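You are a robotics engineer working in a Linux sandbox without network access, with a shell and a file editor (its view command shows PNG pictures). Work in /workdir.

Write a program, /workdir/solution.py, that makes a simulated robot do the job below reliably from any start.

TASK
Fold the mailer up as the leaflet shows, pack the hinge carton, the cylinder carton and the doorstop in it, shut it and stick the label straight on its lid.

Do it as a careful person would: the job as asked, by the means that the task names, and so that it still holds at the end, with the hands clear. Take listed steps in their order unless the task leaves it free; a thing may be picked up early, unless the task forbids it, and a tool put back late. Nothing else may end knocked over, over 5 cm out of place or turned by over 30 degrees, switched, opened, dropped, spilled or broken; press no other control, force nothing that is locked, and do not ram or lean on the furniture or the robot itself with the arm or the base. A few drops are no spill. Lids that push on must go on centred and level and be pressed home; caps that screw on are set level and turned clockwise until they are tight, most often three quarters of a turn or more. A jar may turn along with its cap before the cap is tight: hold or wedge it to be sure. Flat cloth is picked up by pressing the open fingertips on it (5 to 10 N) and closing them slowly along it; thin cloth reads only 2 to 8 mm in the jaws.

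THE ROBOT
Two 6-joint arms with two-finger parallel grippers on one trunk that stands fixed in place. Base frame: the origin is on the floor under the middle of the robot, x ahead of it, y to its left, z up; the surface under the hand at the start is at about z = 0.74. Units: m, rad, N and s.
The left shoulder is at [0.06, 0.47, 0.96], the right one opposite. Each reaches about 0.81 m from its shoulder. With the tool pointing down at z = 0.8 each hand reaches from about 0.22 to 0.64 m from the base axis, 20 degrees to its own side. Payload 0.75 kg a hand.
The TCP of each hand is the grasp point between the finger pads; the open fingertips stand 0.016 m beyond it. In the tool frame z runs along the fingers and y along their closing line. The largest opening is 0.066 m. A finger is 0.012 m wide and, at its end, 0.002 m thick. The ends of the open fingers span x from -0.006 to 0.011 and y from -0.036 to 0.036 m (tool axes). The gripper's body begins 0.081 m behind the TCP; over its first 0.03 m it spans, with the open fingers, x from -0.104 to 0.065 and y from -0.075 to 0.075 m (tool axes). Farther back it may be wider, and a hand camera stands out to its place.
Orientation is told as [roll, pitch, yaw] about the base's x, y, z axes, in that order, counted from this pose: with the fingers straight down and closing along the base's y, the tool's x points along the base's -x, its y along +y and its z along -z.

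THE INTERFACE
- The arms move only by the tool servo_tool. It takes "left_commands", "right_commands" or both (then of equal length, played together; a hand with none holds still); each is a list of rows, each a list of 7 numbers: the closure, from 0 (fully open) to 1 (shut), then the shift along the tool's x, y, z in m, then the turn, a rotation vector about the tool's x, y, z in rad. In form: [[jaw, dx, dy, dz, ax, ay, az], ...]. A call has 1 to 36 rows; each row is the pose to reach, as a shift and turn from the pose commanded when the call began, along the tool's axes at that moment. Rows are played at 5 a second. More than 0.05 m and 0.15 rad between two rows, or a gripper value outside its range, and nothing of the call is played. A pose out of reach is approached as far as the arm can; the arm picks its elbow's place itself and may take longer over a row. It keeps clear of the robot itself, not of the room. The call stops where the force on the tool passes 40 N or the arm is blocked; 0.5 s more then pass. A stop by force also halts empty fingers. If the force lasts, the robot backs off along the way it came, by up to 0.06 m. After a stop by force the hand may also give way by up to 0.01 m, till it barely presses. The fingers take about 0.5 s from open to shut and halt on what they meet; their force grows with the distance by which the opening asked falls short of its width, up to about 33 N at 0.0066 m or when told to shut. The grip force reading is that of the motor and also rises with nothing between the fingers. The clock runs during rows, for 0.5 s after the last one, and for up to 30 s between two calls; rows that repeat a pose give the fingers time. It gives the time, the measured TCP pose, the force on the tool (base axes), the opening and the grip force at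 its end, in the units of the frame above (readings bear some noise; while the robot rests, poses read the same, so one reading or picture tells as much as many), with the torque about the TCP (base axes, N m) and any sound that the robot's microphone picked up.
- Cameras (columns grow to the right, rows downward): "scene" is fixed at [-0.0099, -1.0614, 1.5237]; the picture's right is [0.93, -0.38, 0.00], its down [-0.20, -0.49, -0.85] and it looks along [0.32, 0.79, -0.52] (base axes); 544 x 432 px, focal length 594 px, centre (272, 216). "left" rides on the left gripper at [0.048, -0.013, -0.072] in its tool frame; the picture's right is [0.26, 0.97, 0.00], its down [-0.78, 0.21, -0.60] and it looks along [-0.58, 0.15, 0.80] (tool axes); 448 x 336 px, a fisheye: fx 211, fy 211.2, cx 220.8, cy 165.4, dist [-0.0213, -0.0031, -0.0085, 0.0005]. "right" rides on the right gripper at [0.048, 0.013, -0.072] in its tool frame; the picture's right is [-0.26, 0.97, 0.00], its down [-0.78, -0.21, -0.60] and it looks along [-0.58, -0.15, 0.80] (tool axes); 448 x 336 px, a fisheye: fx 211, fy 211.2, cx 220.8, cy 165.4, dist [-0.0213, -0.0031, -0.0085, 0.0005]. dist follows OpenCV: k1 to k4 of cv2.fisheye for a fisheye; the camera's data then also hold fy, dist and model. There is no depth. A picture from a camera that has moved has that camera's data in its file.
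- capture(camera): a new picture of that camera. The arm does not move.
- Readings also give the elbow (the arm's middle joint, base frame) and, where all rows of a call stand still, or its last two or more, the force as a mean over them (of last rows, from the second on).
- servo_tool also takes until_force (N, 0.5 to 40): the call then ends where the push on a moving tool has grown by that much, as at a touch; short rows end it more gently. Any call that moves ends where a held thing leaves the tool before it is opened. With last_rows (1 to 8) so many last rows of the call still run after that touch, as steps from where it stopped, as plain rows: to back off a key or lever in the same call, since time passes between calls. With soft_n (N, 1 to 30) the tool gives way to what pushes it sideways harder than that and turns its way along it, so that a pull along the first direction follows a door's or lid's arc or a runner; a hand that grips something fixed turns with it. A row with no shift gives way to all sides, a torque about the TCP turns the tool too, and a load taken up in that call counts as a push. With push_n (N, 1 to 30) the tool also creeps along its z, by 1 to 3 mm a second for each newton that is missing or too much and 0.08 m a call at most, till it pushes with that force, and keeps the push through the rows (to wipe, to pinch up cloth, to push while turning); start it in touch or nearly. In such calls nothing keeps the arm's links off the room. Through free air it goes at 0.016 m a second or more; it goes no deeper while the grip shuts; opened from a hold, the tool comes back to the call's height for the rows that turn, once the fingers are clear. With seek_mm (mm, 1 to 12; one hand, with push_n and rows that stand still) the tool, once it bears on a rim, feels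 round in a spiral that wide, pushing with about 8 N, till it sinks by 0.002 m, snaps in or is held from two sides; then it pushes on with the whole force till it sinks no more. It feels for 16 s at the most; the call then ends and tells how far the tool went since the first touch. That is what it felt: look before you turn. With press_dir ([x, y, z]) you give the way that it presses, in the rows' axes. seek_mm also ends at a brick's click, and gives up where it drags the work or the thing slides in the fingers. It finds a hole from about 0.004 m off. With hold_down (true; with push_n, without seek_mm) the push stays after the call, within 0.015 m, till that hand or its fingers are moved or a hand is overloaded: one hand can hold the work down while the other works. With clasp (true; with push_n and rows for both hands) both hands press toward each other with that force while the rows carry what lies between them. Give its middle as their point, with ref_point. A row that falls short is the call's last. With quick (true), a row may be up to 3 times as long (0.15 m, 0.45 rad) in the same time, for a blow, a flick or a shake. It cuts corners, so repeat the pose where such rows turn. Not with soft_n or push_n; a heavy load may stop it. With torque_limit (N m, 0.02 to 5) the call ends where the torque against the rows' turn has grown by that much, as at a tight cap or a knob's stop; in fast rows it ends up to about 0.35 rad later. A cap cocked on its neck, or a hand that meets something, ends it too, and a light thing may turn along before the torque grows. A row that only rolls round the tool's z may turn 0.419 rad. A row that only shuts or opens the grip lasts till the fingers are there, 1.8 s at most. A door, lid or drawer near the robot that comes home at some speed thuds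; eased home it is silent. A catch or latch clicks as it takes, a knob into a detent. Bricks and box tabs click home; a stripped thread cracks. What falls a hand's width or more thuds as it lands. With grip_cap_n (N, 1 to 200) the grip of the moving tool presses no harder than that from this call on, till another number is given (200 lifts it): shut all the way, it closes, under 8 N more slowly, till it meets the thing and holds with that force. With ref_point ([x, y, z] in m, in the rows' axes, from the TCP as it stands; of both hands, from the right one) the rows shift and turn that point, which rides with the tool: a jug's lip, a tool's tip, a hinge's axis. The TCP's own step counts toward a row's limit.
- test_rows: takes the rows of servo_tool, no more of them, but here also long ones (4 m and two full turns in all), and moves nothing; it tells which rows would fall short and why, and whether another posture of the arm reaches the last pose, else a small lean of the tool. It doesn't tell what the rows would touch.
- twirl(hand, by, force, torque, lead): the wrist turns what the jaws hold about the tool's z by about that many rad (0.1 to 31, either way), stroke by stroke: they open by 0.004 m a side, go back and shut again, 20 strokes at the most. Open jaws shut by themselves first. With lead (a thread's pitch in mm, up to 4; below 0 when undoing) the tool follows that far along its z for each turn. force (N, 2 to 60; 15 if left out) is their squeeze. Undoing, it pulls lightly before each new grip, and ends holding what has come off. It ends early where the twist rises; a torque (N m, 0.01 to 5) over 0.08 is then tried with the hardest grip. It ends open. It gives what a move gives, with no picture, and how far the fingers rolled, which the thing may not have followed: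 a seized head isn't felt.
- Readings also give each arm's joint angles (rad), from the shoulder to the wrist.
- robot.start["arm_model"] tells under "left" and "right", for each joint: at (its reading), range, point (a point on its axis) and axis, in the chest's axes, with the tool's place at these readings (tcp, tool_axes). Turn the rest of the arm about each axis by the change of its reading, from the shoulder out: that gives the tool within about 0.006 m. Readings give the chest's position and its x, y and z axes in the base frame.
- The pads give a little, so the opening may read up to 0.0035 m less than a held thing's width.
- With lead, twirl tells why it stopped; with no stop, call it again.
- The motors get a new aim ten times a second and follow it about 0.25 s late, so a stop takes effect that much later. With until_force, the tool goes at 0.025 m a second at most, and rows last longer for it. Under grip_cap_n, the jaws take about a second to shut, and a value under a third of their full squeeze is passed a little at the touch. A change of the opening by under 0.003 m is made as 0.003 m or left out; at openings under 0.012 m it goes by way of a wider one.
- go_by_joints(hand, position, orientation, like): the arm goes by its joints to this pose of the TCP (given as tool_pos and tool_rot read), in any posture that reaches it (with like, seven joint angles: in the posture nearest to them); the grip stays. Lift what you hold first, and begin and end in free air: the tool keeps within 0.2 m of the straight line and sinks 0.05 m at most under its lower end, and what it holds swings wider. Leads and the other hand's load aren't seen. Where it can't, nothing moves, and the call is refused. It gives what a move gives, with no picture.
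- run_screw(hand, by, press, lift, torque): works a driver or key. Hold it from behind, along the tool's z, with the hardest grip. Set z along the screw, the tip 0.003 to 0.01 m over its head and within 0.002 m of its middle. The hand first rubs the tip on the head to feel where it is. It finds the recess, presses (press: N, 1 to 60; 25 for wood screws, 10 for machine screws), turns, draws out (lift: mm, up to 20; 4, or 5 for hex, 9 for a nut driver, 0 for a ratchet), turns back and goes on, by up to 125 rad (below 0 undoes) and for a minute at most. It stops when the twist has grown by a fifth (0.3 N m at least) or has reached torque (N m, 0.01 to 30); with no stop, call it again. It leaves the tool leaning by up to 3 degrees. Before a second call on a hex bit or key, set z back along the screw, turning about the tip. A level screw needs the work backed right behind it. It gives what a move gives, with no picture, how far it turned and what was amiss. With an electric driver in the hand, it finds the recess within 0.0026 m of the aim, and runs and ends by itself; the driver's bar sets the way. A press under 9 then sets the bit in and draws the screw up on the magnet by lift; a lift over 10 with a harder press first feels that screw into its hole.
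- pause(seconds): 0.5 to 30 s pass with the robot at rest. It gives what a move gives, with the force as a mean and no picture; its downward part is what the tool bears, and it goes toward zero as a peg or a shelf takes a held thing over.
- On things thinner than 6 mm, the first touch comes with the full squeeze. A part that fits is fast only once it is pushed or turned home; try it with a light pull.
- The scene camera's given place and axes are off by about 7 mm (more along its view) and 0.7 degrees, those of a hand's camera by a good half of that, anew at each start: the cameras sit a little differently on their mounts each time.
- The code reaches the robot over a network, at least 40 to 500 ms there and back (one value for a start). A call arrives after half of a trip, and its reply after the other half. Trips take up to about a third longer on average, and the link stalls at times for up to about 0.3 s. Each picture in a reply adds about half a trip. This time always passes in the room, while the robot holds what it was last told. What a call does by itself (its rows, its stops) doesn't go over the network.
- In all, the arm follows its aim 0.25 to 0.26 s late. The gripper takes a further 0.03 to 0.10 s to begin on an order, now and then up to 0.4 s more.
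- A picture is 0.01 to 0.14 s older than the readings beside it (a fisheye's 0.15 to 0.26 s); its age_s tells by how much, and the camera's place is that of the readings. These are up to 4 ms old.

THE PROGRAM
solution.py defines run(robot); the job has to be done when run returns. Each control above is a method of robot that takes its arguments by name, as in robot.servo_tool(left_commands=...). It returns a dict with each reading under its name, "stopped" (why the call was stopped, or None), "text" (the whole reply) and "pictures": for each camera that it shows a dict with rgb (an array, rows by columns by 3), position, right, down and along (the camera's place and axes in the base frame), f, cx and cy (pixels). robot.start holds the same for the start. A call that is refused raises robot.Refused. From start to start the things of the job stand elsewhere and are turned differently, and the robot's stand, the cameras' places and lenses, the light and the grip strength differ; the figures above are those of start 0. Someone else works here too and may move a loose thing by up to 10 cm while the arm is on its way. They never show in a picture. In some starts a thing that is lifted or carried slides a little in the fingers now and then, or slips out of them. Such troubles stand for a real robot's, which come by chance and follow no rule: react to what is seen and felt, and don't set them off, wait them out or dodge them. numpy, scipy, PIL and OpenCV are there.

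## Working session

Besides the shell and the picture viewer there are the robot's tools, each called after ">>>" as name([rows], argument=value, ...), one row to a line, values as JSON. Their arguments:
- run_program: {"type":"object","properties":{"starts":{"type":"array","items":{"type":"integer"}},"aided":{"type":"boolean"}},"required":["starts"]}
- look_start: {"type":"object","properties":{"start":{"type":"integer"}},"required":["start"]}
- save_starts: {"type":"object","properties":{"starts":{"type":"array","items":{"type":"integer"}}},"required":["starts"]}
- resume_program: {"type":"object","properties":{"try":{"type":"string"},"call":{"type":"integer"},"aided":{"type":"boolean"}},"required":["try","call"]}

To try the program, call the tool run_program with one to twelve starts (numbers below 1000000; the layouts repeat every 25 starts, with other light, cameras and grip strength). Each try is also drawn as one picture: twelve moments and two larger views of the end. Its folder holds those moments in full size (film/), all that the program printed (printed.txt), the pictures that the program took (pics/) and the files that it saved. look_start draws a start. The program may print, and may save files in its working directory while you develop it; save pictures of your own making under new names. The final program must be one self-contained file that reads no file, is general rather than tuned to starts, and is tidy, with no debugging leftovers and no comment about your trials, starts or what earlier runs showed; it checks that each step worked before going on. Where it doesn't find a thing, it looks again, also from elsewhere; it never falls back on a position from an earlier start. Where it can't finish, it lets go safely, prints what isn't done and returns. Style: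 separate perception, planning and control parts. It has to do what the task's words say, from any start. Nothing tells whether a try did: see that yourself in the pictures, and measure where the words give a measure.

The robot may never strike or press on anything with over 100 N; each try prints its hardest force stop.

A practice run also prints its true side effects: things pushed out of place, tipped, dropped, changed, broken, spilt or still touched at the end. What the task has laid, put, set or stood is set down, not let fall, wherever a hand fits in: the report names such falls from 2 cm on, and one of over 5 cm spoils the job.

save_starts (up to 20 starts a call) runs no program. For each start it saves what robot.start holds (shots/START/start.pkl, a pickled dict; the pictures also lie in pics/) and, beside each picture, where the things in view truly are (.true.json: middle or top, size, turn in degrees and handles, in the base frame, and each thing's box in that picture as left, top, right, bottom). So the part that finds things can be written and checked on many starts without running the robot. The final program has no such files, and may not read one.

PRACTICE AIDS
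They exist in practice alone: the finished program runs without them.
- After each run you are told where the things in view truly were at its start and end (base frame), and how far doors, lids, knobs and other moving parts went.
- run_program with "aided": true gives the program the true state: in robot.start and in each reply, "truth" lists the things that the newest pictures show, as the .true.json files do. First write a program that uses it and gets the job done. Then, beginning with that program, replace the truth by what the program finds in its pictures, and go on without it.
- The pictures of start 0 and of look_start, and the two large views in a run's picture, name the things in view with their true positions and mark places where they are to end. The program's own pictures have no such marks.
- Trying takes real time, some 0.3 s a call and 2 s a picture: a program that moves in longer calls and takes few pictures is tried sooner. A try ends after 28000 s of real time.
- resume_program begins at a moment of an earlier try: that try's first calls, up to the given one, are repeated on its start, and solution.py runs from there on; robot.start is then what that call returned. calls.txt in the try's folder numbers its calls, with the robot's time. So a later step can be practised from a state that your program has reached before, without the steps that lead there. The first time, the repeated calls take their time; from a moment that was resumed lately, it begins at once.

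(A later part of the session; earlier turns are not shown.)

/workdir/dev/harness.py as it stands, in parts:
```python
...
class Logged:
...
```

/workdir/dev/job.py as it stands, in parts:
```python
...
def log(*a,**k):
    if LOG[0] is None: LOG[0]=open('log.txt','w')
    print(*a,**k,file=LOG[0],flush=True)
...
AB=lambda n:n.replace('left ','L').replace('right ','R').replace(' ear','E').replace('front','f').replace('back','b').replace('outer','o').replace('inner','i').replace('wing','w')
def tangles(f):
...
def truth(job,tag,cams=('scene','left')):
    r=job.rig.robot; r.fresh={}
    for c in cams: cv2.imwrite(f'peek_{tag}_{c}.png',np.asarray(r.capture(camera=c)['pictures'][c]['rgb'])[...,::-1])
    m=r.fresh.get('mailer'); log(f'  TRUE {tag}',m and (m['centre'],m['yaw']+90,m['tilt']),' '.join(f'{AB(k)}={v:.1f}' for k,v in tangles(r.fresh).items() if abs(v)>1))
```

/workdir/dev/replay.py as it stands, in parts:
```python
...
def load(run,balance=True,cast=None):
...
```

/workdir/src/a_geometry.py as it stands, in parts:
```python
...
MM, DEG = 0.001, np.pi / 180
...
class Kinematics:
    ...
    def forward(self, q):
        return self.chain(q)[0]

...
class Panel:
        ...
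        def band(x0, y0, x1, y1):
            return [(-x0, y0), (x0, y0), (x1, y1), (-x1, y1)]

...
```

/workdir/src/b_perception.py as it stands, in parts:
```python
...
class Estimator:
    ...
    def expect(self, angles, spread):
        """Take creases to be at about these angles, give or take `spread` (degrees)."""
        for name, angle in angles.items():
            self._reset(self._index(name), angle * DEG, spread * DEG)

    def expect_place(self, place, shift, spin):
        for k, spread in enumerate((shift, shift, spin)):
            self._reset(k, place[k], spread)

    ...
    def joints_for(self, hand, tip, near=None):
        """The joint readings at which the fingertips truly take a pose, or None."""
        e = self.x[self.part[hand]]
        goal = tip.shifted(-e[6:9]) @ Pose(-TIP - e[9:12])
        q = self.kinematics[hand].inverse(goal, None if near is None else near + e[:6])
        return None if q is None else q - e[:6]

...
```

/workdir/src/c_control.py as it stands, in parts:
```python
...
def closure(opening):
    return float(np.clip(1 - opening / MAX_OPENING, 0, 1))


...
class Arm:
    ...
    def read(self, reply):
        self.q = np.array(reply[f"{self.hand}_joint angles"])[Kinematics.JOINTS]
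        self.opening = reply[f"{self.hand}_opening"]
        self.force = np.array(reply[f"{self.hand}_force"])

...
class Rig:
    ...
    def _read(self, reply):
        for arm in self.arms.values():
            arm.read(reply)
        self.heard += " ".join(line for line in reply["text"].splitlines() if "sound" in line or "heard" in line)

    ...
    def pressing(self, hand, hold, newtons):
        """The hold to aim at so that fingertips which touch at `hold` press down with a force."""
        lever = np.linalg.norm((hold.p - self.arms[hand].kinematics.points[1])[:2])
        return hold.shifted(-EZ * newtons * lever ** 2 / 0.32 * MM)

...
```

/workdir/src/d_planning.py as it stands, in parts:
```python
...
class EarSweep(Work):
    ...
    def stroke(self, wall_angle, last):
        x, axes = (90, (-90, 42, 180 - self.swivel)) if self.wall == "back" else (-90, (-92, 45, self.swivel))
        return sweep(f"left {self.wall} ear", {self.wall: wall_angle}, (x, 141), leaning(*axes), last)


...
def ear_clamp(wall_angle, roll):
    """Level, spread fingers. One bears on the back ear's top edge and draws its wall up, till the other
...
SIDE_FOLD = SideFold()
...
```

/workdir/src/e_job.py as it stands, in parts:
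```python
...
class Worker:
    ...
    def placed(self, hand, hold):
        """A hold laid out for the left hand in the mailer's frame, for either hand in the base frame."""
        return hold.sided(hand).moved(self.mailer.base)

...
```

```bash
cd /workdir; cat src/c_control.py; cat dev/job.py
```

```text
# ======================================================================================
# Control
# ======================================================================================

OPEN, SHUT = 0.0, 1.0
SLIPPED, CRAMPED = "left the tool", "robot's body"      # in the reason for a stop


def closure(opening):
    return float(np.clip(1 - opening / MAX_OPENING, 0, 1))


def resample(start, waypoints, speed, spin):
    """Holds a row apart along waypoints, at `speed` m/s and `spin` rad/s at most."""
    holds = [start] + list(waypoints)
    seconds = [max(*np.divide(a.gap(b), (speed, spin)), abs(a.opening - b.opening) / speed) + 1e-6
               for a, b in zip(holds[:-1], holds[1:])]
    clock = np.r_[0, np.cumsum(seconds)]
    rows = []
    for t in np.linspace(0, clock[-1], int(np.ceil(clock[-1] * 5)) + 1)[1:]:
        k = min(np.searchsorted(clock, t) - 1, len(seconds) - 1)
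        rows.append(holds[k].toward(holds[k + 1], (t - clock[k]) / seconds[k]))
    return rows


class Arm:
    """One arm's readings and commands. Its joints trail their commands by sag and friction,
    so each command leads the aim by the `lag` expected for the way the joint is moving."""

    FRICTION = np.array([2.5, 6.0, 6.7, 1.5, 3.5, 3.0]) * 1e-3

    def __init__(self, hand, kinematics):
        self.hand, self.kinematics = hand, kinematics
        self.q = self.aim = kinematics.home
        self.trim = np.zeros(6)
        self.lag = self.band(self.q)[0] * 0.7
        self.command = kinematics.forward(self.aim + self.lag)
        self.jaw, self.opening, self.force, self.touching = OPEN, MAX_OPENING, np.zeros(3), False

    def read(self, reply):
        self.q = np.array(reply[f"{self.hand}_joint angles"])[Kinematics.JOINTS]
        self.opening = reply[f"{self.hand}_opening"]
        self.force = np.array(reply[f"{self.hand}_force"])

    def band(self, q):
        """The middle and the half width of the lag of each joint."""
        pose, points, _ = self.kinematics.chain(q)
        lever = np.linalg.norm((0.55 * pose.p + 0.45 * points[4] - points[1])[:2])
        shoulder = np.eye(6)[1] * lever
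        return -0.046 * shoulder, self.FRICTION + 0.025 * shoulder

    def start_from_reading(self):
        """Outside contact, take the arm to be where it reads."""
        if not self.touching:
            self.aim, self.lag = self.q, self.aim + self.lag - self.q

    def slackened(self):
        """The robot has dropped its command for one that keeps the arm where it is."""
        self.command = self.kinematics.forward(self.q + self.band(self.q)[0])

    def stopped(self):
        self.aim, self.lag = self.q, self.band(self.q)[0]
        self.slackened()

    def arrived(self):
        """Learn from where a free move ended. A wide miss means that the command is not the one in mind."""
        if self.kinematics.forward(self.aim).gap(self.kinematics.forward(self.q))[0] > 9 * MM:
            self.aim, self.command = self.q, self.kinematics.forward(self.q + self.lag)
        self.trim = self.trim + 0.25 * (self.aim - self.q).clip(-0.01, 0.01)

    def lead(self, aim):
        """Advance the aim by one row; return the pose to command for it."""
        middle, half = self.band(aim)
        step = aim - self.aim
        settled = 1 - np.exp(-np.abs(step) / 0.004)
        self.lag = self.lag + (middle + self.trim + np.sign(step) * half - self.lag) * settled
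        self.aim = aim
        return self.kinematics.forward(aim + self.lag)


class Rig:
    """The robot, moved in terms of where its fingertips truly are."""

    ROWS = 36

    def __init__(self, robot):
        self.robot = robot
        chest = np.array(robot.start["chest position"]).round(3)
        self.arms = {hand: Arm(hand, Kinematics(robot.start["arm_model"][hand], chest)) for hand in HANDS}
        self.gains = {name: colour_gains(data["rgb"]) for name, data in robot.start["pictures"].items()}
        self.estimator, self.heard = None, ""
        self.reset_calibration()
        self._read(robot.start)

    def reset_calibration(self):
        self.estimator = Estimator({hand: arm.kinematics for hand, arm in self.arms.items()})

    def _read(self, reply):
        for arm in self.arms.values():
            arm.read(reply)
        self.heard += " ".join(line for line in reply["text"].splitlines() if "sound" in line or "heard" in line)

    def tip(self, hand):
        return Hold(self.estimator.tip(hand, self.arms[hand].q), self.arms[hand].opening)

    def aim(self, hand):
        return Hold(self.estimator.tip(hand, self.arms[hand].aim), (1 - self.arms[hand].jaw) * MAX_OPENING)

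    def pressing(self, hand, hold, newtons):
        """The hold to aim at so that fingertips which touch at `hold` press down with a force."""
        lever = np.linalg.norm((hold.p - self.arms[hand].kinematics.points[1])[:2])
        return hold.shifted(-EZ * newtons * lever ** 2 / 0.32 * MM)

    def felt(self, hand, height):
        """Take note that the fingertips rest on something at a known height."""
        hold = self.tip(hand)
        lowest = hold(np.vstack(gripper_parts(hold.opening)))[:, 2].min()
        self.estimator.raise_arm(hand, np.clip(height - lowest, -4 * MM, 4 * MM))

    def view(self, name, data):
        view = View(name, data, {hand: arm.q for hand, arm in self.arms.items()},
                    {hand: arm.opening for hand, arm in self.arms.items()}, self.gains[name])
        self.estimator.place(view)
        return view

    def look(self, name):
        return self.view(name, self.robot.capture(camera=name)["pictures"][name])

    def wait(self, seconds=0.5):
        self._read(self.robot.pause(seconds=seconds))

    def joint_path(self, hand, poses, q=None):
        """Joint readings along a path, or None if the arm cannot follow it smoothly."""
        q, path = self.arms[hand].aim if q is None else q, []
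        for pose in poses:
            q = self.estimator.joints_for(hand, pose, q)
            if q is None or q[2] < 0.25:
                return None
            path.append(q)
        return path

    def play(self, tracks, rest=0, carrying=False, **options):
        """Play one hold a row for each hand in `tracks`, then `rest` still rows.
        Return why the robot stopped early, or None."""
        count = max(len(track) for track in tracks.values()) + rest
        plans = {}
        for hand, track in tracks.items():
            path = self.joint_path(hand, track)
            if path is None:
                raise Setback(f"the {hand} arm cannot reach {np.round(track[-1].p, 3)}")
            plan = [(q, closure(hold.opening)) for q, hold in zip(path, track)]
            plans[hand] = plan + plan[-1:] * (count - len(plan))
        steps = [{hand: (self.arms[hand].lead(plan[k][0]), plan[k][1]) for hand, plan in plans.items()}
                 for k in range(count)]
        ends = {hand: (self.arms[hand].aim, self.arms[hand].lag) for hand in plans}
        while steps:
            steps = self._spread(steps)
            stop = self._send(steps[:self.ROWS], options)
            if stop and (carrying or SLIPPED not in stop):
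                return stop
            row = re.search(r"row (\d+)", stop or "")
            steps = steps[int(row.group(1)) if row else self.ROWS:] or steps[-1:] * bool(stop)
        for hand, end in ends.items():
            arm = self.arms[hand]
            arm.aim, arm.lag = end
            if not arm.touching and count > 3:
                arm.arrived()
        return None

    def _spread(self, goals):
        """Steps through some goals, from the poses now commanded, none longer than a row may be."""
        steps = []
        for goal in goals:
            last = {hand: steps[-1][hand][0] if steps else self.arms[hand].command for hand in goal}
            gaps = np.array([last[hand].gap(pose) for hand, (pose, _) in goal.items()])
            pieces = int((gaps / (0.048, 0.145)).max()) + 1
            steps += [{hand: (last[hand].toward(pose, (k + 1) / pieces), jaw) for hand, (pose, jaw) in goal.items()}
                      for k in range(pieces)]
        return steps

    def _call(self, steps, options):
        commands = {}
        for hand in steps[0]:
            moves = [(self.arms[hand].command.inverse() @ step[hand][0], step[hand][1]) for step in steps]
            commands[f"{hand}_commands"] = [[float(jaw), *move.p.tolist(), *rotvec(move.R).tolist()]
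                                            for move, jaw in moves]
        try:
            reply = self.robot.servo_tool(**commands, **options)
        except self.robot.Refused as refusal:
            for hand in steps[0]:
                self.arms[hand].aim = self.arms[hand].q
            raise Setback(f"a move was refused: {refusal}") from None
        for hand, (pose, jaw) in steps[-1].items():
            self.arms[hand].command, self.arms[hand].jaw = pose, jaw
        self._read(reply)
        return reply

    def _send(self, steps, options):
        """Make one call. A stop slackens the idle hand too, which then has to bear down again."""
        reply = self._call(steps, options)
        stop = reply["stopped"] or next((line for line in reply["text"].splitlines() if "out of reach" in line), None)
        for arm in self.arms.values():
            if arm.hand in steps[0]:
                if stop:
                    arm.stopped()
            elif reply["stopped"]:
                self._restore(arm)
        return stop

    def _restore(self, arm):
        wanted = arm.command
        for _ in range(3):
            arm.slackened()
            steps = [{arm.hand: (arm.command.toward(wanted, share), arm.jaw)} for share in (0.5, 1)]
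            if not self._call(self._spread(steps), {})["stopped"]:
                return
        arm.stopped()

    def move(self, paths, speed=0.14, touching=False, rest=0, spin=0.55, **options):
        """Move hands through waypoints. `touching` tells that they end up pressing on something."""
        tracks = {}
        for hand, waypoints in paths.items():
            self.arms[hand].start_from_reading()
            self.arms[hand].touching = touching
            tracks[hand] = resample(self.aim(hand), waypoints, speed, spin)
        return self.play(tracks, rest, **options)

    def follow(self, hand, route, opening, **options):
        """Take a free hand along a route given as joint readings, and set its opening on the way."""
        arm, path = self.arms[hand], []
        arm.touching = False
        arm.start_from_reading()
        for a, b in zip(route[:-1], route[1:]):
            gap = self.estimator.tip(hand, a).gap(self.estimator.tip(hand, b))
            count = int(max(np.abs(b - a).max() / 0.135, *np.divide(gap, (0.036, 0.135)))) + 1
            path += [*np.linspace(a, b, count + 1)[1:], b]
        openings = np.interp(np.linspace(0, 1, len(path)), (0.25, 0.6), (self.aim(hand).opening, opening))
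        return self.play({hand: [Hold(self.estimator.tip(hand, q), o) for q, o in zip(path, openings)]}, **options)

    def settle(self, hand, goal, within=1.2 * MM):
        """Bring a free hand exactly to a pose."""
        for _ in range(3):
            if self.tip(hand).gap(goal)[0] < within:
                break
            self.move({hand: [goal]}, 0.05, rest=1)

    def grip(self, hand, jaw, **options):
        """Open or shut a hand where it is."""
        self._send([{hand: (self.arms[hand].command, jaw)}] * 3, options)
        return self.arms[hand].opening


"""dev: run the job with logging against the truth, checkpoints and recorded views"""
import sys,traceback; sys.path.insert(0,'/workdir/dev')
import harness; from harness import *
LOG=[None]
def log(*a,**k):
    if LOG[0] is None: LOG[0]=open('log.txt','w')
    print(*a,**k,file=LOG[0],flush=True)
sol.print=harness.print=log
Sites.__getstate__=lambda s:{k:v for k,v in s.__dict__.items() if k!='steps'}
Sites.__setstate__=lambda s,d:s.__dict__.update({'stand':d['fixed'][:1],'things':[d['fixed']],**d},steps=STEPS)
AB=lambda n:n.replace('left ','L').replace('right ','R').replace(' ear','E').replace('front','f').replace('back','b').replace('outer','o').replace('inner','i').replace('wing','w')
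def tangles(f):
    A={k:v['now'] for k,v in f.items() if 'now' in v}
    m=f.get('mailer')
    if m and m['tilt']<2:
        R=turn(-EZ*(m['yaw']+90)*DEG)
        def ang(part):
            for h in HANDS:
                e=f.get(f'{h} {part}')
                if e and 'axis' in e:
                    a=R@np.array(e['axis'])*SIDE[h]; return a
        a=ang('front ear')
        if a is not None: A.setdefault('front',np.arctan2(-a[2],a[0])/DEG)
        a=ang('back ear')
        if a is not None: A.setdefault('back',np.arctan2(a[2],a[0])/DEG)
        a=ang('wing')
        if a is not None:
            t=np.arctan2(a[2],a[0])/DEG; t+=360*(t<-90)
            if 'back' in A: A.setdefault('lid',t-A['back'])
    return A
def caller(skip=('move','stroke','goto','travel','observe','view_from','rise','check','see','inspect','changing','stand_by')):
    return '<'.join([f'{f.name}:{f.lineno}' for f in traceback.extract_stack() if 'e_job' in f.filename and f.name not in skip+('achieve','work')][::-1][:2])
look0=Rig.look; VIEWS=[]
def look(s,name):
    s.robot.fresh={}; v=look0(s,name); v.truth=dict(s.robot.fresh); v.no=s.robot.n; return v
Rig.look=look
def report(job,views,ok):
    m=job.mailer; T={}
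    for v in views: T.update(v.truth or {})
    out=f'  [{job.rig.robot.n}] {caller()} {"".join(v.name[0] for v in views)} {"" if ok else "LOST "}{" ".join("%.2f"%x for x in SH[-len(views):])} {np.round(m.place*[1e3,1e3,57.3])}'
    if 'mailer' in T:
        t=T['mailer']; out+=f" d{np.round(np.r_[m.place[:2]*1e3-np.array(t['centre'][:2])*1e3,wrap(m.place[2]-(t['yaw']+90)*DEG)/DEG])}"+(f" TILT{t['tilt']}" if t['tilt']>1 else '')
    A=tangles(T)
    for k in HINGES:
        e,t=m.degrees(k),A.get(k)
        if k in job.locked and (t is None or abs(t-e)<4): continue
        if abs(e)>2 or (t is not None and abs(t)>2): out+=f' {AB(k)}={e:.0f}'+('' if t is None else '' if abs(t-e)<2.5 else f'/{t:.0f}'+('!' if abs(t-e)>7 else ''))+('?' if t is None else '')
    log(out)
SH=[]; obs0=Estimator.observe
def eobs(s,*a): SH.append(obs0(s,*a)); return SH[-1]
Estimator.observe=eobs
wobs=Worker.observe
def observe(s,views,*a,**k):
    prior=(s.estimator.x.copy(),s.estimator.P.copy()); ok=wobs(s,views,*a,**k); report(s,views,ok)
    pickle.dump((views,prior,s.estimator,caller(),ok),open(f'obs_{s.rig.robot.n:04d}.pkl','wb')); return ok
Worker.observe=observe
refit0=Estimator.refit; JOB=[None]
def refit(s,views,doubtful,loose,reach):
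    prior=(s.x.copy(),s.P.copy()); r=refit0(s,views,doubtful,loose,reach)
    if JOB[0]:
        report(JOB[0],views,r>.6); s.args=(doubtful,loose,reach); pickle.dump((views,prior,s,'inspect'+caller(),True),open(f'obs_{JOB[0].rig.robot.n:04d}.pkl','wb'))
    return r
Estimator.refit=refit
fit0=Thing.fit
def fit(s,views,place,*a,**k):
    r=fit0(s,views,place,*a,**k); T={}
    for v in views: T.update(getattr(v,'truth',None) or {})
    t=T.get(s.name); d=''
    if t and s.place is not None: d=f" d{np.round(np.r_[s.place[:2]*1e3-np.array(t['centre'][:2])*1e3,wrap(s.place[2]-(t['yaw']+90*(s.name=='label'))*DEG,np.pi)/DEG*(not s.round)])} z{t['centre'][2]} t{t['tilt']}"
    log(f'  fit {s.name} {r:.2f} {None if s.place is None else np.round(s.place*[1e3,1e3,57.3])}{d}')
    if len(views)<3: pickle.dump((views,s,place),open(f'fit_{views[-1].no:04d}.pkl','wb'))
    return r
Thing.fit=fit
match0=Thing.match
def match(s,views,plane,place):
    p,r=match0(s,views,plane,place)
    if s.name=='label' and 'fit' not in [f.name for f in traceback.extract_stack()]:
        T={}
        for v in views: T.update(v.truth or {})
        t=T.get('label'); m=T.get('mailer'); log(f"  label {r:.2f} {np.round(p*[1e3,1e3,57.3],1)} true {t and (t['centre'],t['yaw'],t['tilt'])} {m and (m['centre'],m['yaw'])}")
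        pickle.dump((views,s,plane,p),open(f'label_{views[-1].no:04d}.pkl','wb'))
    return p,r
Thing.match=match
send0=Rig._send
def send(s,steps,options):
    r=send0(s,steps,options); h=list(steps[0])[0]; a=s.arms[h]
    if a.touching or r or len(steps)==3:
        B=s.estimator.mailer.base; log(f'    {s.robot.n} {caller()} {"".join(k[0] for k in steps[0])} at{np.round(B.inverse()(s.tip(h).p)*1e3)} off{np.round(B.R.T@(s.tip(h).p-s.aim(h).p)*1e3)} o{a.opening*1e3:.1f} Fz{a.force[2]:.0f}')
    for k in HANDS:
        if k not in steps[0]:
            z=s.tip(k).p.copy()
            if k in LAST and np.linalg.norm(z-LAST[k])>.0015: log(f'    {s.robot.n} idle {k} moved {np.round((z-LAST[k])*1e3)} Fz{s.arms[k].force[2]:.0f}')
        LAST[k]=s.tip(k).p.copy()
    return r
LAST={}
def peek(job,tag,cams=('scene','left','right')):
    r=job.rig.robot; r.fresh={}
    for c in cams: cv2.imwrite(f'peek_{tag}_{c}.png',np.asarray(r.capture(camera=c)['pictures'][c]['rgb'])[...,::-1])
    m=r.fresh.get('mailer'); log(f'  PEEK {tag}',m and (m['centre'],m['yaw']+90,m['tilt']),' '.join(f'{AB(k)}={v:.0f}' for k,v in tangles(r.fresh).items() if abs(v)>1))
Rig._send=send
felt0=Rig.felt
def felt(s,h,z):
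    b=s.tip(h).p[2]; felt0(s,h,z); log(f'    felt {h} {(s.tip(h).p[2]-b)*1e3:.1f}')
Rig.felt=felt
class Done(BaseException): pass
def go(robot,resume=None,until=None,tries=None,patch=None):
    """resume: (run number, step index) ; until: last step index"""
    t0=time.time()
    if resume:
        c=[pickle.load(open(glob.glob(f'/workdir/runs/{a}/ck_{b}.pkl')[0],'rb')) for a,b in (resume if isinstance(resume,list) else [resume])]
        for (j,_),(a,b) in zip(c,resume if isinstance(resume,list) else [resume]): j.run=a
        job,n=min(c,key=lambda j:sum(np.abs(np.array(robot.start[h+'_joint angles'])[Kinematics.JOINTS]-j[0].rig.arms[h].q).sum() for h in HANDS)); job.rig.robot=Logged(robot,n); job.__dict__.setdefault('load',dict.fromkeys(HANDS)); job.__dict__.setdefault('clamp_roll',2.0); job.rig.__dict__.setdefault('gains',{k:colour_gains(cv2.imread(f'/workdir/runs/{job.run}/pics/000_{k}.png')[...,::-1]) for k in ('scene',)+HANDS}) if not hasattr(job.rig,'gains') else 0
    else: job=Job(Logged(robot))
    JOB[0]=job
    if tries: job.TRIES=tries
    if patch: patch(job)
    names=list(job.steps()); att=Job.attempt; S=[]
    def attempt(s,name):
        k=names.index(name); a=s.tries[name]
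        if until is not None and k>until: raise Done
        r=s.rig.robot; s.rig.robot=None; pickle.dump((s,r.n),open(f'ck_{k}{"abcdef"[a-1] if a else ""}.pkl','wb')); s.rig.robot=r
        log(f'== {k} {name} {"AGAIN " if a else ""}call {r.n} t={r.time:.0f} real {time.time()-t0:.0f}')
        if a: S.append(f'{k}x{a+1}')
        att(s,name)
    Job.attempt=attempt
    try: job.work(); job.withdraw(); left=job.undone(); res=f'FAILED at {left[0]}' if left else 'complete'
    except Done: res='until'
    except Exception: log(traceback.format_exc()); res='CRASH '+traceback.format_exc()[-300:]
    r=job.rig.robot; job.rig.robot=None; pickle.dump((job,r.n),open('ck_end.pkl','wb'))
    log(f'== end {res} call {r.n} t={r.time:.0f} real {time.time()-t0:.0f}'); print(res,*S)
def mark(job,tag):
    r=job.rig.robot; job.rig.robot=None; pickle.dump((job,r.n),open(f'ck_{tag}.pkl','wb')); job.rig.robot=r; log(f'== mark {tag} call {r.n}')
def truth(job,tag,cams=('scene','left')):
    r=job.rig.robot; r.fresh={}
    for c in cams: cv2.imwrite(f'peek_{tag}_{c}.png',np.asarray(r.capture(camera=c)['pictures'][c]['rgb'])[...,::-1])
    m=r.fresh.get('mailer'); log(f'  TRUE {tag}',m and (m['centre'],m['yaw']+90,m['tilt']),' '.join(f'{AB(k)}={v:.1f}' for k,v in tangles(r.fresh).items() if abs(v)>1))
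```

```bash
cd /workdir; ls runs/096_start302/pics | grep png | tr '\n' ' ' | cut -c1-1500; echo; cat runs/096_start302/pics/303_left.json | cut -c1-600; ls runs/096_start302/film; cat dev/replay.py | head -40
```

```text
000_left.png 000_right.png 000_scene.png 002_left.png 003_right.png 006_left.png 007_right.png 009_left.png 011_right.png 014_left.png 015_right.png 018_left.png 019_right.png 022_left.png 023_right.png 026_left.png 027_right.png 031_left.png 052_left.png 073_left.png 074_right.png 080_left.png 081_right.png 085_right.png 091_left.png 100_left.png 117_left.png 121_right.png 125_left.png 126_right.png 132_left.png 133_right.png 136_right.png 142_left.png 151_left.png 167_left.png 171_right.png 174_right.png 178_left.png 186_left.png 190_right.png 193_right.png 197_left.png 208_left.png 211_right.png 214_left.png 218_right.png 226_left.png 229_right.png 233_left.png 237_right.png 246_left.png 250_right.png 254_left.png 255_right.png 260_left.png 261_right.png 264_left.png 267_right.png 271_right.png 276_left.png 285_left.png 289_right.png 292_left.png 303_left.png 307_left.png 310_right.png 314_left.png 324_left.png 344_left.png 347_right.png 350_left.png 363_left.png 367_left.png 370_right.png 374_left.png 384_left.png 388_left.png 391_right.png 395_left.png 405_left.png 409_left.png 412_right.png 416_left.png 427_left.png 430_right.png 434_left.png 445_left.png 448_right.png 451_left.png 463_left.png 466_right.png 469_left.png 481_left.png 484_right.png 487_left.png 499_left.png 502_right.png 505_left.png 516_left.png 519_right.png 523_left.png 534_left.png 537_right.png 540_left.png 552_left.png 555_right.png 558_left.png 569_left.png 573_right.png 

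{"position": [0.246, 0.2569, 0.9151], "right": [0.5543, 0.794, -0.2494], "down": [0.5272, -0.1031, 0.8435], "along": [0.6441, -0.5991, -0.4757], "f": 211.0, "cx": 220.8, "cy": 165.4, "fy": 211.2, "dist": [-0.0213, -0.0031, -0.0085, 0.0005], "model": "fisheye", "age_s": 0.213}
00_0s.png
01_40s.png
02_97s.png
03_144s.png
04_215s.png
05_298s.png
06_470s.png
07_650s.png
08_856s.png
09_1015s.png
10_1196s.png
11_1342s.png
"""dev: rebuild the survey's views of a run from its pictures"""
import sys,json; sys.path.insert(0,'/workdir/dev')
from job import *
import job as J
J.log=lambda *a,**k:None
def pic(f):
    d=json.load(open(f[:-4]+'.json')); d['rgb']=cv2.imread(f)[...,::-1]; return d
def told(d): return Pose(d['position'],Rotation.from_matrix(np.column_stack([d['right'],d['down'],d['along']])).as_matrix())
def truth(s):
    T={}
    for f in glob.glob(f'/workdir/shots/{200+s%25}/pics/*.true.json'):
        t=json.load(open(f))
        for x in (t['things'] if isinstance(t,dict) else t): T[short(x['name'])]=x
    return T
def load(run,balance=True,cast=None):
    D=f'/workdir/runs/{run}'; j0=pickle.load(open(D+'/ck_0.pkl','rb'))[0]
    job=pickle.load(open(next(f for f in (D+'/ck_0a.pkl',D+'/ck_1.pkl') if os.path.exists(f)),'rb'))[0]
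    P={n:[pic(f) for f in sorted(glob.glob(D+f'/pics/*_{n}.png'))[:8]] for n in ('scene','left','right')}
    if cast:
        for n in P:
            for d in P[n]: d['rgb']=(d['rgb']*cast[n]).clip(0,255)
    Q={}
    for h in HANDS:
        K=j0.rig.arms[h].kinematics; q=j0.rig.arms[h].q; M=K.forward(q).inverse()@told(P[h][0])
        Q[h]=[K.postures(t.p,t.R) for t in (told(d)@M.inverse() for d in P[h])]
    views=[]
    for k in range(8):
        for n in (('scene',) if k==0 else ())+HANDS:
            v=View(n,P[n][k],{h:Q[h][k] for h in HANDS},dict(left=.066,right=.066),colour_gains(P[n][0]['rgb']) if balance else 1.0)
            job.estimator.place(v); views.append(v)
    return job,views
if __name__=='__main__':
  for run in sys.argv[1:] or sorted(os.path.basename(d) for d in glob.glob('/workdir/runs/07[45]*')):
    job,views=load(run); T=truth(int(run.split('start')[1])); out=[]; top=TableTop(views)
    for t in job.things+[job.label]:
        t.place=None
        sh=t.find(views,(lambda x,y:(x>.2)&(x<.75)&(y>-.65)&(y<-.08)) if t.name=='label' else top.holds)
        out.append(f"{sh:.2f}"+(str(np.round(np.r_[t.place[:2]*1e3-np.array(T[t.name]['centre'][:2])*1e3,wrap(t.place[2]-(T[t.name]['yaw']+90*(t.name=='label'))*DEG,np.pi)/DEG*(not t.round)]).astype(int)) if t.place is not None and t.name in T else '-'))
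    print(run,*out,flush=True)
```

```bash
cd /workdir; python - <<'E'
import cv2,numpy as np
D='runs/096_start302/pics/'
fs=['255_right','260_left','261_right','303_left','307_left','310_right','324_left','347_right','350_left']
im=[cv2.imread(D+f+'.png') for f in fs]
for i,f in zip(im,fs): cv2.putText(i,f,(5,20),0,.6,(0,0,255),2)
cv2.imwrite('tmp/m.png',np.vstack([np.hstack(im[k:k+3]) for k in (0,3,6)]))
E
```

```text
(no output)
```

View /workdir/tmp/m.png

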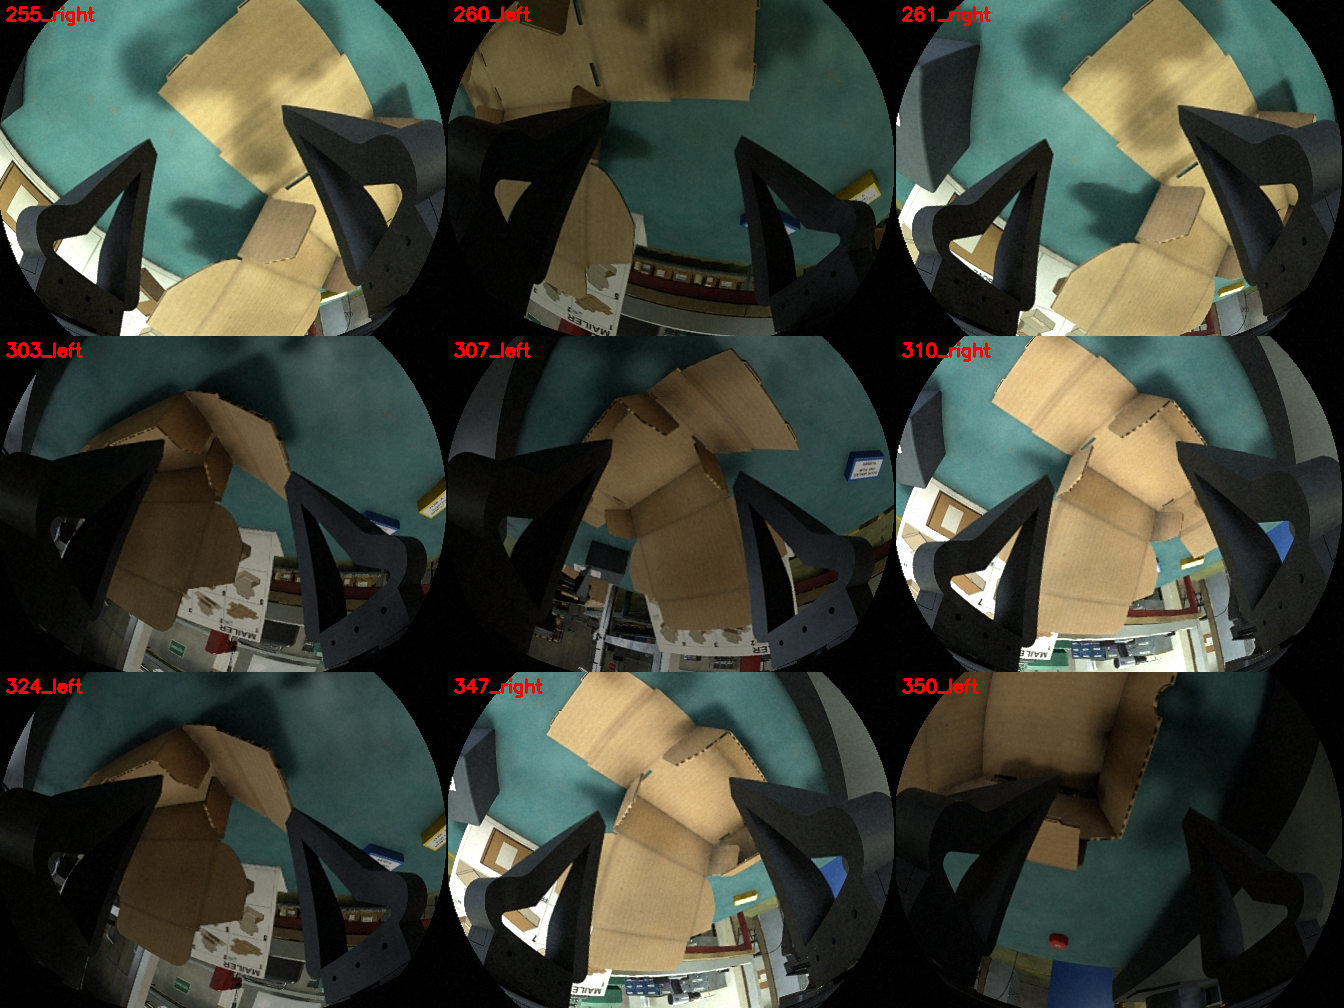

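```bash
cd /workdir; cat dev/harness.py | head -70; cat > solution.py <<'E'
import sys; sys.path.insert(0,'/workdir/dev')
from job import *
def run(robot):
    r=Logged(robot)
    for c in ('scene','left','right'):
        cv2.imwrite(f'peek_{c}.png',np.asarray(r.capture(camera=c)['pictures'][c]['rgb'])[...,::-1])
    m=r.fresh.get('mailer'); print('TRUE',m and (m['centre'],m['yaw']+90,m['tilt']),' '.join(f'{AB(k)}={v:.1f}' for k,v in tangles(r.fresh).items() if abs(v)>1))
    print({k:v for k,v in robot.start.items() if 'pos' in k or 'force' in k or 'open' in k})
E
```

```text
import re
import sys, os, glob, pickle, time, types
import numpy as np, cv2
def build():
    return ''.join(open(f).read() for f in sorted(glob.glob('/workdir/src/[a-z]_*.py')))
sol=types.ModuleType('sol'); sys.modules['sol']=sol
for f in sorted(glob.glob('/workdir/src/[a-z]_*.py')): exec(compile(open(f).read(),f,'exec'),sol.__dict__)
from sol import *
np.set_printoptions(precision=1,suppress=True,linewidth=170)
def draw(view,mailer=None,S=1.5):
    im=cv2.resize(view.rgb.astype(np.uint8)[:,:,::-1],None,fx=S,fy=S,interpolation=cv2.INTER_CUBIC)
    if mailer is not None:
        E=Edges(mailer,view)
        if len(E.index):
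          off,w=E.search(view,np.full(len(E.index),2.5)); ok=(w>.2)&(abs(off)<1.6)
          for p,o,k in zip((E.pixels+.5)*S-.5,E.outline,ok): cv2.circle(im,(int(round(p[0])),int(round(p[1]))),1,((0,255,0) if o else (255,255,0)) if k else ((0,0,255) if o else (255,0,255)),-1)
    return im if view.name=='scene' else im[::-1,::-1].copy()
def grid(ims,n):
    h=max(i.shape[0] for i in ims); w=max(i.shape[1] for i in ims)
    ims=[np.pad(i,((0,h-i.shape[0]),(0,w-i.shape[1]),(0,0))) for i in ims]; ims+=[ims[0]*0]*(-len(ims)%n)
    return np.vstack([np.hstack(ims[r:r+n]) for r in range(0,len(ims),n)])
def short(n): return n.replace('mailer ','').replace(' wall','').replace('lid wing','wing').replace(' flap','')
class Logged:
    def __init__(s,robot,n=0): s._r=robot; s.n=n; s.start=robot.start; s.Refused=robot.Refused; s.truth={}; s.fresh={}; s.time=0; s._note(robot.start)
    def _note(s,r):
        s.time=r.get('time_s',s.time)
        t=r.get('truth')
        if t and r.get('pictures'):
            for x in (t['things'] if isinstance(t,dict) else t): s.truth[short(x['name'])]=x; s.fresh[short(x['name'])]=x
    def __getattr__(s,k):
        if k.startswith('_'): raise AttributeError(k)
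        f=getattr(s._r,k)
        def g(**kw):
            try: r=f(**kw)
            finally: s.n+=1
            s._note(r)
            for l in r['text'].splitlines():
                if not (re.match(r'(left|right)_[a-z_ ]+:|chest |time_s',l) or 'allow a turn' in l or 'stops so far' in l or l=='taken'): print(f'  [{s.n}]',l[:300])
            return r
        return g
    def angles(s):
        f,s.fresh=s.fresh,{}
        m=f.get('mailer')
        for w,sg in(('back',1),('front',-1)):
            e=f.get('left '+w+' ear') or f.get('right '+w+' ear')
            if m and e and w not in f and abs(e['now'])<8:
                d=turn(-EZ*(m['yaw']+90)*DEG)@(np.array(e['centre'])-m['centre']); a=np.arctan2(d[2],sg*d[0]-.0615)/DEG
                if abs(a)>4: f[w+'~']={'now':a}
        return (f"mailer {m['centre']} {m['yaw']+90} t{m['tilt']} " if m else '')+' '.join(f"{k.replace('right ','R').replace('left ','L')}={v['now']:.0f}" for k,v in f.items() if 'now' in v and abs(v['now'])>.6)
def save(obj,rig,name):
    r=rig.robot; rig.robot=None; pickle.dump((obj,r.n),open(f'ck_{name}.pkl','wb')); rig.robot=r; print(f'CHECKPOINT {name} call {r.n} t={r.time}')
def restore(robot,run,name):
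    obj,n=pickle.load(open(glob.glob(f'/workdir/runs/{run}*/ck_{name}.pkl')[0],'rb'))
    rig=obj if isinstance(obj,Rig) else obj.rig
    for a in rig.arms.values(): a.__dict__.setdefault('trim',np.zeros(6))
    rig.robot=Logged(robot,n); return obj
SHOTS=[]
def shot(rig,label,names=('left','right','scene'),overlay=False):
    vs=[]
    for n in names:
        v=rig.look(n); vs.append(v); im=draw(v,rig.estimator.mailer if overlay else None,1 if n!='scene' else .8235)[:336]
        cv2.putText(im,label,(5,20),0,.6,(0,255,255),2); SHOTS.append(im)
    print(label,'|',rig.robot.angles(),'|',*[f'{h[0]}:{rig.estimator.mailer.base.inverse()(rig.tip(h).p)*1e3} Fz{rig.arms[h].force[2]:.0f} o{rig.arms[h].opening*1e3:.1f}' for h in HANDS])
    pickle.dump((vs,rig.estimator,dict(rig.robot.truth)),open(f'shot_{len(SHOTS):03d}.pkl','wb'))
    cv2.imwrite('shots.png',grid(SHOTS[-24:],4))
    return vs
class X:
    """experiment helper: holds are for the left hand in the mailer frame"""
    def __init__(s,rig): s.rig=rig; s.est=rig.estimator
    @property
```

>>> resume_program(try="096_start302", call=284, aided=true)

```text
start 302: the program ran to its end; ended at 698 s after 3 calls; force stops 0; side effects: order box left side is still touched; order box left inner is still touched; order box right front ear is still touched; picture: runs/098_start302/film.png
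truly, at the start (base frame, m): mailer middle [0.269, -0.082, 0.741], turned -65.0 degrees; hinge carton middle [0.473, 0.148, 0.749], turned 178.0 degrees; mailer inside top [0.272, -0.08, 0.743], turned -65.0 degrees; cylinder carton middle [0.525, 0.224, 0.75], turned 178.0 degrees; doorstop middle [0.324, 0.415, 0.75], turned 164.0 degrees; label middle [0.458, -0.363, 0.815], turned -69.0 degrees; mailer back wall middle [0.353, -0.043, 0.741], turned to -0.0 degrees (shut 90.0, open 0.0); mailer front wall middle [0.184, -0.121, 0.741], turned to 0.0 degrees (shut 90.0, open 0.0); mailer right outer wall middle [0.325, -0.205, 0.741], turned to 0.0 degrees (shut 90.0, open 0.0); mailer left outer wall middle [0.212, 0.041, 0.741], turned to 0.0 degrees (shut 90.0, open 0.0); mailer left lid wing middle [0.389, 0.1, 0.741], turned to 0.0 degrees (shut 90.0, open 0.0); mailer right back ear middle [0.405, -0.159, 0.741], turned to 0.0 degrees (shut 90.0, open 0.0); mailer left back ear middle [0.299, 0.072, 0.741], turned to 0.0 degrees (shut 90.0, open 0.0); mailer right front ear middle [0.238, -0.236, 0.741], turned to -0.0 degrees (shut 90.0, open 0.0); mailer right wall top middle [0.339, -0.236, 0.741], turned to 0.0 degrees (shut 90.0, open 0.0); mailer lid middle [0.436, -0.005, 0.741], turned to -0.0 degrees (shut 90.0, open 0.0)
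truly, at the end (base frame, m): mailer middle [0.358, 0.001, 0.742], turned -93.0 degrees; hinge carton middle [0.606, 0.313, 0.749], turned -120.0 degrees; mailer inside top [0.362, 0.001, 0.743], turned -93.0 degrees; cylinder carton middle [0.518, 0.418, 0.75], turned -30.0 degrees; doorstop middle [0.324, 0.415, 0.75], turned 164.0 degrees; label middle [0.458, -0.363, 0.815], turned -69.0 degrees; mailer left inner wall middle [0.363, 0.098, 0.776], turned to 111.7 degrees (shut 90.0, open 0.0); mailer left outer wall middle [0.363, 0.104, 0.773], turned to 90.0 degrees (shut 90.0, open 0.0); mailer left front ear middle [0.328, 0.103, 0.772], turned to 89.6 degrees (shut 90.0, open 0.0); mailer left wall top middle [0.363, 0.101, 0.806], turned to 68.4 degrees (shut 90.0, open 0.0); mailer left back ear middle [0.401, 0.099, 0.775], turned to 89.6 degrees (shut 90.0, open 0.0); mailer right back ear middle [0.39, -0.103, 0.775], turned to 85.1 degrees (shut 90.0, open 0.0); mailer right front ear middle [0.318, -0.098, 0.772], turned to 87.2 degrees (shut 90.0, open 0.0); mailer right outer wall middle [0.351, -0.134, 0.742], turned to 0.1 degrees (shut 90.0, open 0.0); mailer right lid wing middle [0.429, -0.118, 0.864], turned to 0.8 degrees (shut 90.0, open 0.0); mailer back wall middle [0.423, -0.003, 0.773], turned to 83.0 degrees (shut 90.0, open 0.0)
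truly, parts that move: mailer back wall turns from 90 (shut) to 0 (open) degrees: -0 at the start, -0.2 to 88.5 on the way, 83 at the end; mailer front wall turns from 90 (shut) to 0 (open) degrees: 0 at the start, -0.5 to 134.1 on the way, 88.5 at the end; mailer right outer wall turns from 90 (shut) to 0 (open) degrees: 0 at the start, -0.1 to 2.1 on the way, 0.1 at the end; mailer left outer wall turns from 90 (shut) to 0 (open) degrees: 0 at the start, -0.2 to 90 on the way, 90 at the end; mailer left lid wing turns from 90 (shut) to 0 (open) degrees: 0 at the start, 0 to 1.2 on the way, 1.1 at the end; mailer right back ear turns from 90 (shut) to 0 (open) degrees: 0 at the start, -1.8 to 167.6 on the way, 85.1 at the end; mailer left back ear turns from 90 (shut) to 0 (open) degrees: 0 at the start, -28.3 to 162.9 on the way, 89.6 at the end; mailer right front ear turns from 90 (shut) to 0 (open) degrees: -0 at the start, -2.8 to 169.6 on the way, 87.2 at the end
TRUE ([0.358, 0.001, 0.742], -3.0, 0) Li=111.6 Lo=90.0 Ltop=68.4 LbE=89.6 RbE=85.1 RfE=87.3 b=83.0 f=88.5 LfE=89.6
{'left_tool_pos': [0.3641, 0.1053, 0.7785], 'left_force': [4.6, -11.8, -3.0], 'left_mean force': [4.84, -12.6, -3.71], 'left_opening': 0.0082, 'left_gripper_force': 32.7, 'right_tool_pos': [0.3551, -0.0812, 0.8111], 'right_force': [2.9, 0.4, 13.1], 'right_mean force': [3.19, -0.47, 13.34], 'right_opening': 0.0578, 'right_gripper_force': 0.1, 'chest position': [0.0, 0.0001, 0.9599]}
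```

```bash
cd /workdir; cat > dev/x302.py <<'E'
import sys; sys.path.insert(0,'/workdir/dev')
from job import *
def setup(robot,run,place,roll=2.0,ck='7'):
    job,n=pickle.load(open(f'/workdir/runs/{run}/ck_{ck}.pkl','rb')); rig=job.rig; rig.robot=Logged(robot,n); JOB[0]=job
    rig._read(robot.start); e=job.estimator
    e.expect_place(np.array(place),.002,.01); e.expect({'front':88,'back':86,'left outer':90,'left top':68,'left inner':111},2)
    draw=ear_clamp(50,roll)[1]
    for h,hold in (('left',job.placed('left',SIDE_FOLD.squeeze[1])),('right',rig.pressing('right',job.placed('right',draw[-1]),10))):
        a=rig.arms[h]; a.aim=e.joints_for(h,hold,a.q); a.lag=a.band(a.aim)[0]; a.command=a.kinematics.forward(a.aim+a.lag); a.jaw=closure(hold.opening); a.touching=True
    return job
def rocks(job,holds):
    for hold in holds:
        if 'click' not in job.rig.heard: job.stroke('left',[hold],spin=.15,touching=True,rest=2)
    log('  heard:',job.rig.heard)
E
cat > solution.py <<'E'
import sys; sys.path.insert(0,'/workdir/dev')
from x302 import *
def run(robot):
    job=setup(robot,'097_start302',(.360,-.004,-4*DEG)); job.rig.heard=''
    truth(job,'start',('scene','right'))
    rocks(job,SIDE_FOLD.rock[:3]); truth(job,'rocked',('scene','right'))
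    for roll in (5,8):
        job.stroke('right',ear_clamp(50,roll)[1][-1:],.03,10,rest=2); truth(job,f'roll{roll}',('scene','right'))
        rocks(job,SIDE_FOLD.rock[:3]); truth(job,'rocked',('scene','right'))
    print(open('log.txt').read())
E
```

```text
(no output)
```

>>> resume_program(try="096_start302", call=284, aided=true)

```text
start 302: the program ran to its end; ended at 734 s after 23 calls; force stops 0; side effects: order box left side is still touched; order box left inner is still touched; order box right back ear is still touched; picture: runs/099_start302/film.png
truly, at the start (base frame, m): mailer middle [0.269, -0.082, 0.741], turned -65.0 degrees; hinge carton middle [0.473, 0.148, 0.749], turned 178.0 degrees; mailer inside top [0.272, -0.08, 0.743], turned -65.0 degrees; cylinder carton middle [0.525, 0.224, 0.75], turned 178.0 degrees; doorstop middle [0.324, 0.415, 0.75], turned 164.0 degrees; label middle [0.458, -0.363, 0.815], turned -69.0 degrees; mailer back wall middle [0.353, -0.043, 0.741], turned to -0.0 degrees (shut 90.0, open 0.0); mailer front wall middle [0.184, -0.121, 0.741], turned to 0.0 degrees (shut 90.0, open 0.0); mailer right outer wall middle [0.325, -0.205, 0.741], turned to 0.0 degrees (shut 90.0, open 0.0); mailer left outer wall middle [0.212, 0.041, 0.741], turned to 0.0 degrees (shut 90.0, open 0.0); mailer left lid wing middle [0.389, 0.1, 0.741], turned to 0.0 degrees (shut 90.0, open 0.0); mailer right back ear middle [0.405, -0.159, 0.741], turned to 0.0 degrees (shut 90.0, open 0.0); mailer left back ear middle [0.299, 0.072, 0.741], turned to 0.0 degrees (shut 90.0, open 0.0); mailer right front ear middle [0.238, -0.236, 0.741], turned to -0.0 degrees (shut 90.0, open 0.0); mailer right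 wall top middle [0.339, -0.236, 0.741], turned to 0.0 degrees (shut 90.0, open 0.0); mailer lid middle [0.436, -0.005, 0.741], turned to -0.0 degrees (shut 90.0, open 0.0)
truly, at the end (base frame, m): mailer middle [0.359, 0.005, 0.742], turned -93.0 degrees; hinge carton middle [0.606, 0.313, 0.749], turned -120.0 degrees; mailer inside top [0.363, 0.005, 0.743], turned -93.0 degrees; cylinder carton middle [0.518, 0.418, 0.75], turned -30.0 degrees; doorstop middle [0.324, 0.415, 0.75], turned 164.0 degrees; label middle [0.458, -0.363, 0.815], turned -69.0 degrees; mailer left outer wall middle [0.364, 0.108, 0.773], turned to 90.4 degrees (shut 90.0, open 0.0); mailer left inner wall middle [0.364, 0.102, 0.777], turned to 120.0 degrees (shut 90.0, open 0.0); mailer left front ear middle [0.329, 0.107, 0.773], turned to 89.9 degrees (shut 90.0, open 0.0); mailer left wall top middle [0.364, 0.105, 0.806], turned to 59.6 degrees (shut 90.0, open 0.0); mailer left back ear middle [0.399, 0.103, 0.773], turned to 89.9 degrees (shut 90.0, open 0.0); mailer right back ear middle [0.389, -0.099, 0.773], turned to 85.3 degrees (shut 90.0, open 0.0); mailer right front ear middle [0.318, -0.098, 0.773], turned to 78.8 degrees (shut 90.0, open 0.0); mailer right outer wall middle [0.352, -0.13, 0.742], turned to 0.8 degrees (shut 90.0, open 0.0); mailer right lid wing middle [0.421, -0.113, 0.865], turned to 0.8 degrees (shut 90.0, open 0.0); mailer front wall middle [0.296, 0.008, 0.773], turned to 87.9 degrees (shut 90.0, open 0.0)
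truly, parts that move: mailer back wall turns from 90 (shut) to 0 (open) degrees: -0 at the start, -0 to 83.2 on the way, 83.2 at the end; mailer front wall turns from 90 (shut) to 0 (open) degrees: 0 at the start, 0 to 87.9 on the way, 87.9 at the end; mailer right outer wall turns from 90 (shut) to 0 (open) degrees: 0 at the start, 0 to 3.1 on the way, 0.8 at the end; mailer left outer wall turns from 90 (shut) to 0 (open) degrees: 0 at the start, 0 to 90.4 on the way, 90.4 at the end; mailer left lid wing turns from 90 (shut) to 0 (open) degrees: 0 at the start, 0 to 0 on the way, 0 at the end; mailer right back ear turns from 90 (shut) to 0 (open) degrees: 0 at the start, 0 to 87.4 on the way, 85.3 at the end; mailer left back ear turns from 90 (shut) to 0 (open) degrees: 0 at the start, 0 to 90 on the way, 89.9 at the end; mailer right front ear turns from 90 (shut) to 0 (open) degrees: -0 at the start, -0 to 91 on the way, 78.8 at the end
  TRUE start ([0.358, 0.001, 0.742], -3.0, 0) Li=111.6 Lo=90.0 LfE=89.6 Ltop=68.4 LbE=89.6 RbE=85.1 RfE=87.3 b=82.9 f=88.3
    216  l at[-3. 99. 25.] off[ 4. -1.  8.] o8.4 Fz3
    217  l at[-1. 99. 29.] off[ 6. -1. 12.] o9.4 Fz7
    218  l at[ -7. 101.  19.] off[0. 1. 2.] o8.9 Fz-6
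  heard: 
  TRUE rocked ([0.357, 0.003, 0.742], -3.0, 0) Lo=90.4 Li=119.8 LfE=89.9 Ltop=59.8 LbE=89.9 RbE=82.1 RfE=83.8 f=88.9 b=83.1
    221  r at[  2. -67.  65.] off[11.  7. 14.] o58.4 Fz19
  TRUE roll5 ([0.357, 0.004, 0.742], -3.0, 0) Lo=90.4 Li=119.8 LfE=89.9 Ltop=59.8 LbE=89.9 RbE=81.5 RfE=80.1 f=88.9 b=83.1
    224  l at[ -3. 103.  23.] off[4. 3. 6.] o8.5 Fz4
    225  l at[ -1. 102.  30.] off[ 6.  2. 13.] o9.6 Fz10
    226  l at[ -5. 103.  19.] off[3. 3. 2.] o8.9 Fz-7
    226 idle right moved [-1.  1.  1.] Fz17
  heard: 
  TRUE rocked ([0.358, 0.005, 0.742], -3.0, 0) Lo=90.4 Li=120.1 LfE=89.9 Ltop=59.5 LbE=89.9 RbE=81.4 RfE=78.9 f=88.9 b=84.3
    229  r at[  1. -65.  66.] off[10.  8. 14.] o58.0 Fz18
  TRUE roll8 ([0.358, 0.006, 0.742], -3.0, 0) Lo=90.4 Li=120.0 LfE=89.9 Ltop=59.6 LbE=89.9 RbE=80.9 RfE=78.8 f=88.9 b=84.3
    232  l at[ -3. 105.  24.] off[4. 5. 7.] o8.5 Fz4
    233  l at[ -1. 104.  29.] off[ 6.  5. 12.] o9.8 Fz10
    234  l at[ -4. 103.  19.] off[3. 3. 2.] o8.9 Fz-9
    234 idle right moved [-1.  1. -0.] Fz17
  heard: 
  TRUE rocked ([0.359, 0.005, 0.742], -3.0, 0) Lo=90.4 Li=120.0 LfE=89.9 Ltop=59.6 LbE=89.9 RbE=85.3 RfE=78.8 f=87.9 b=87.1
```

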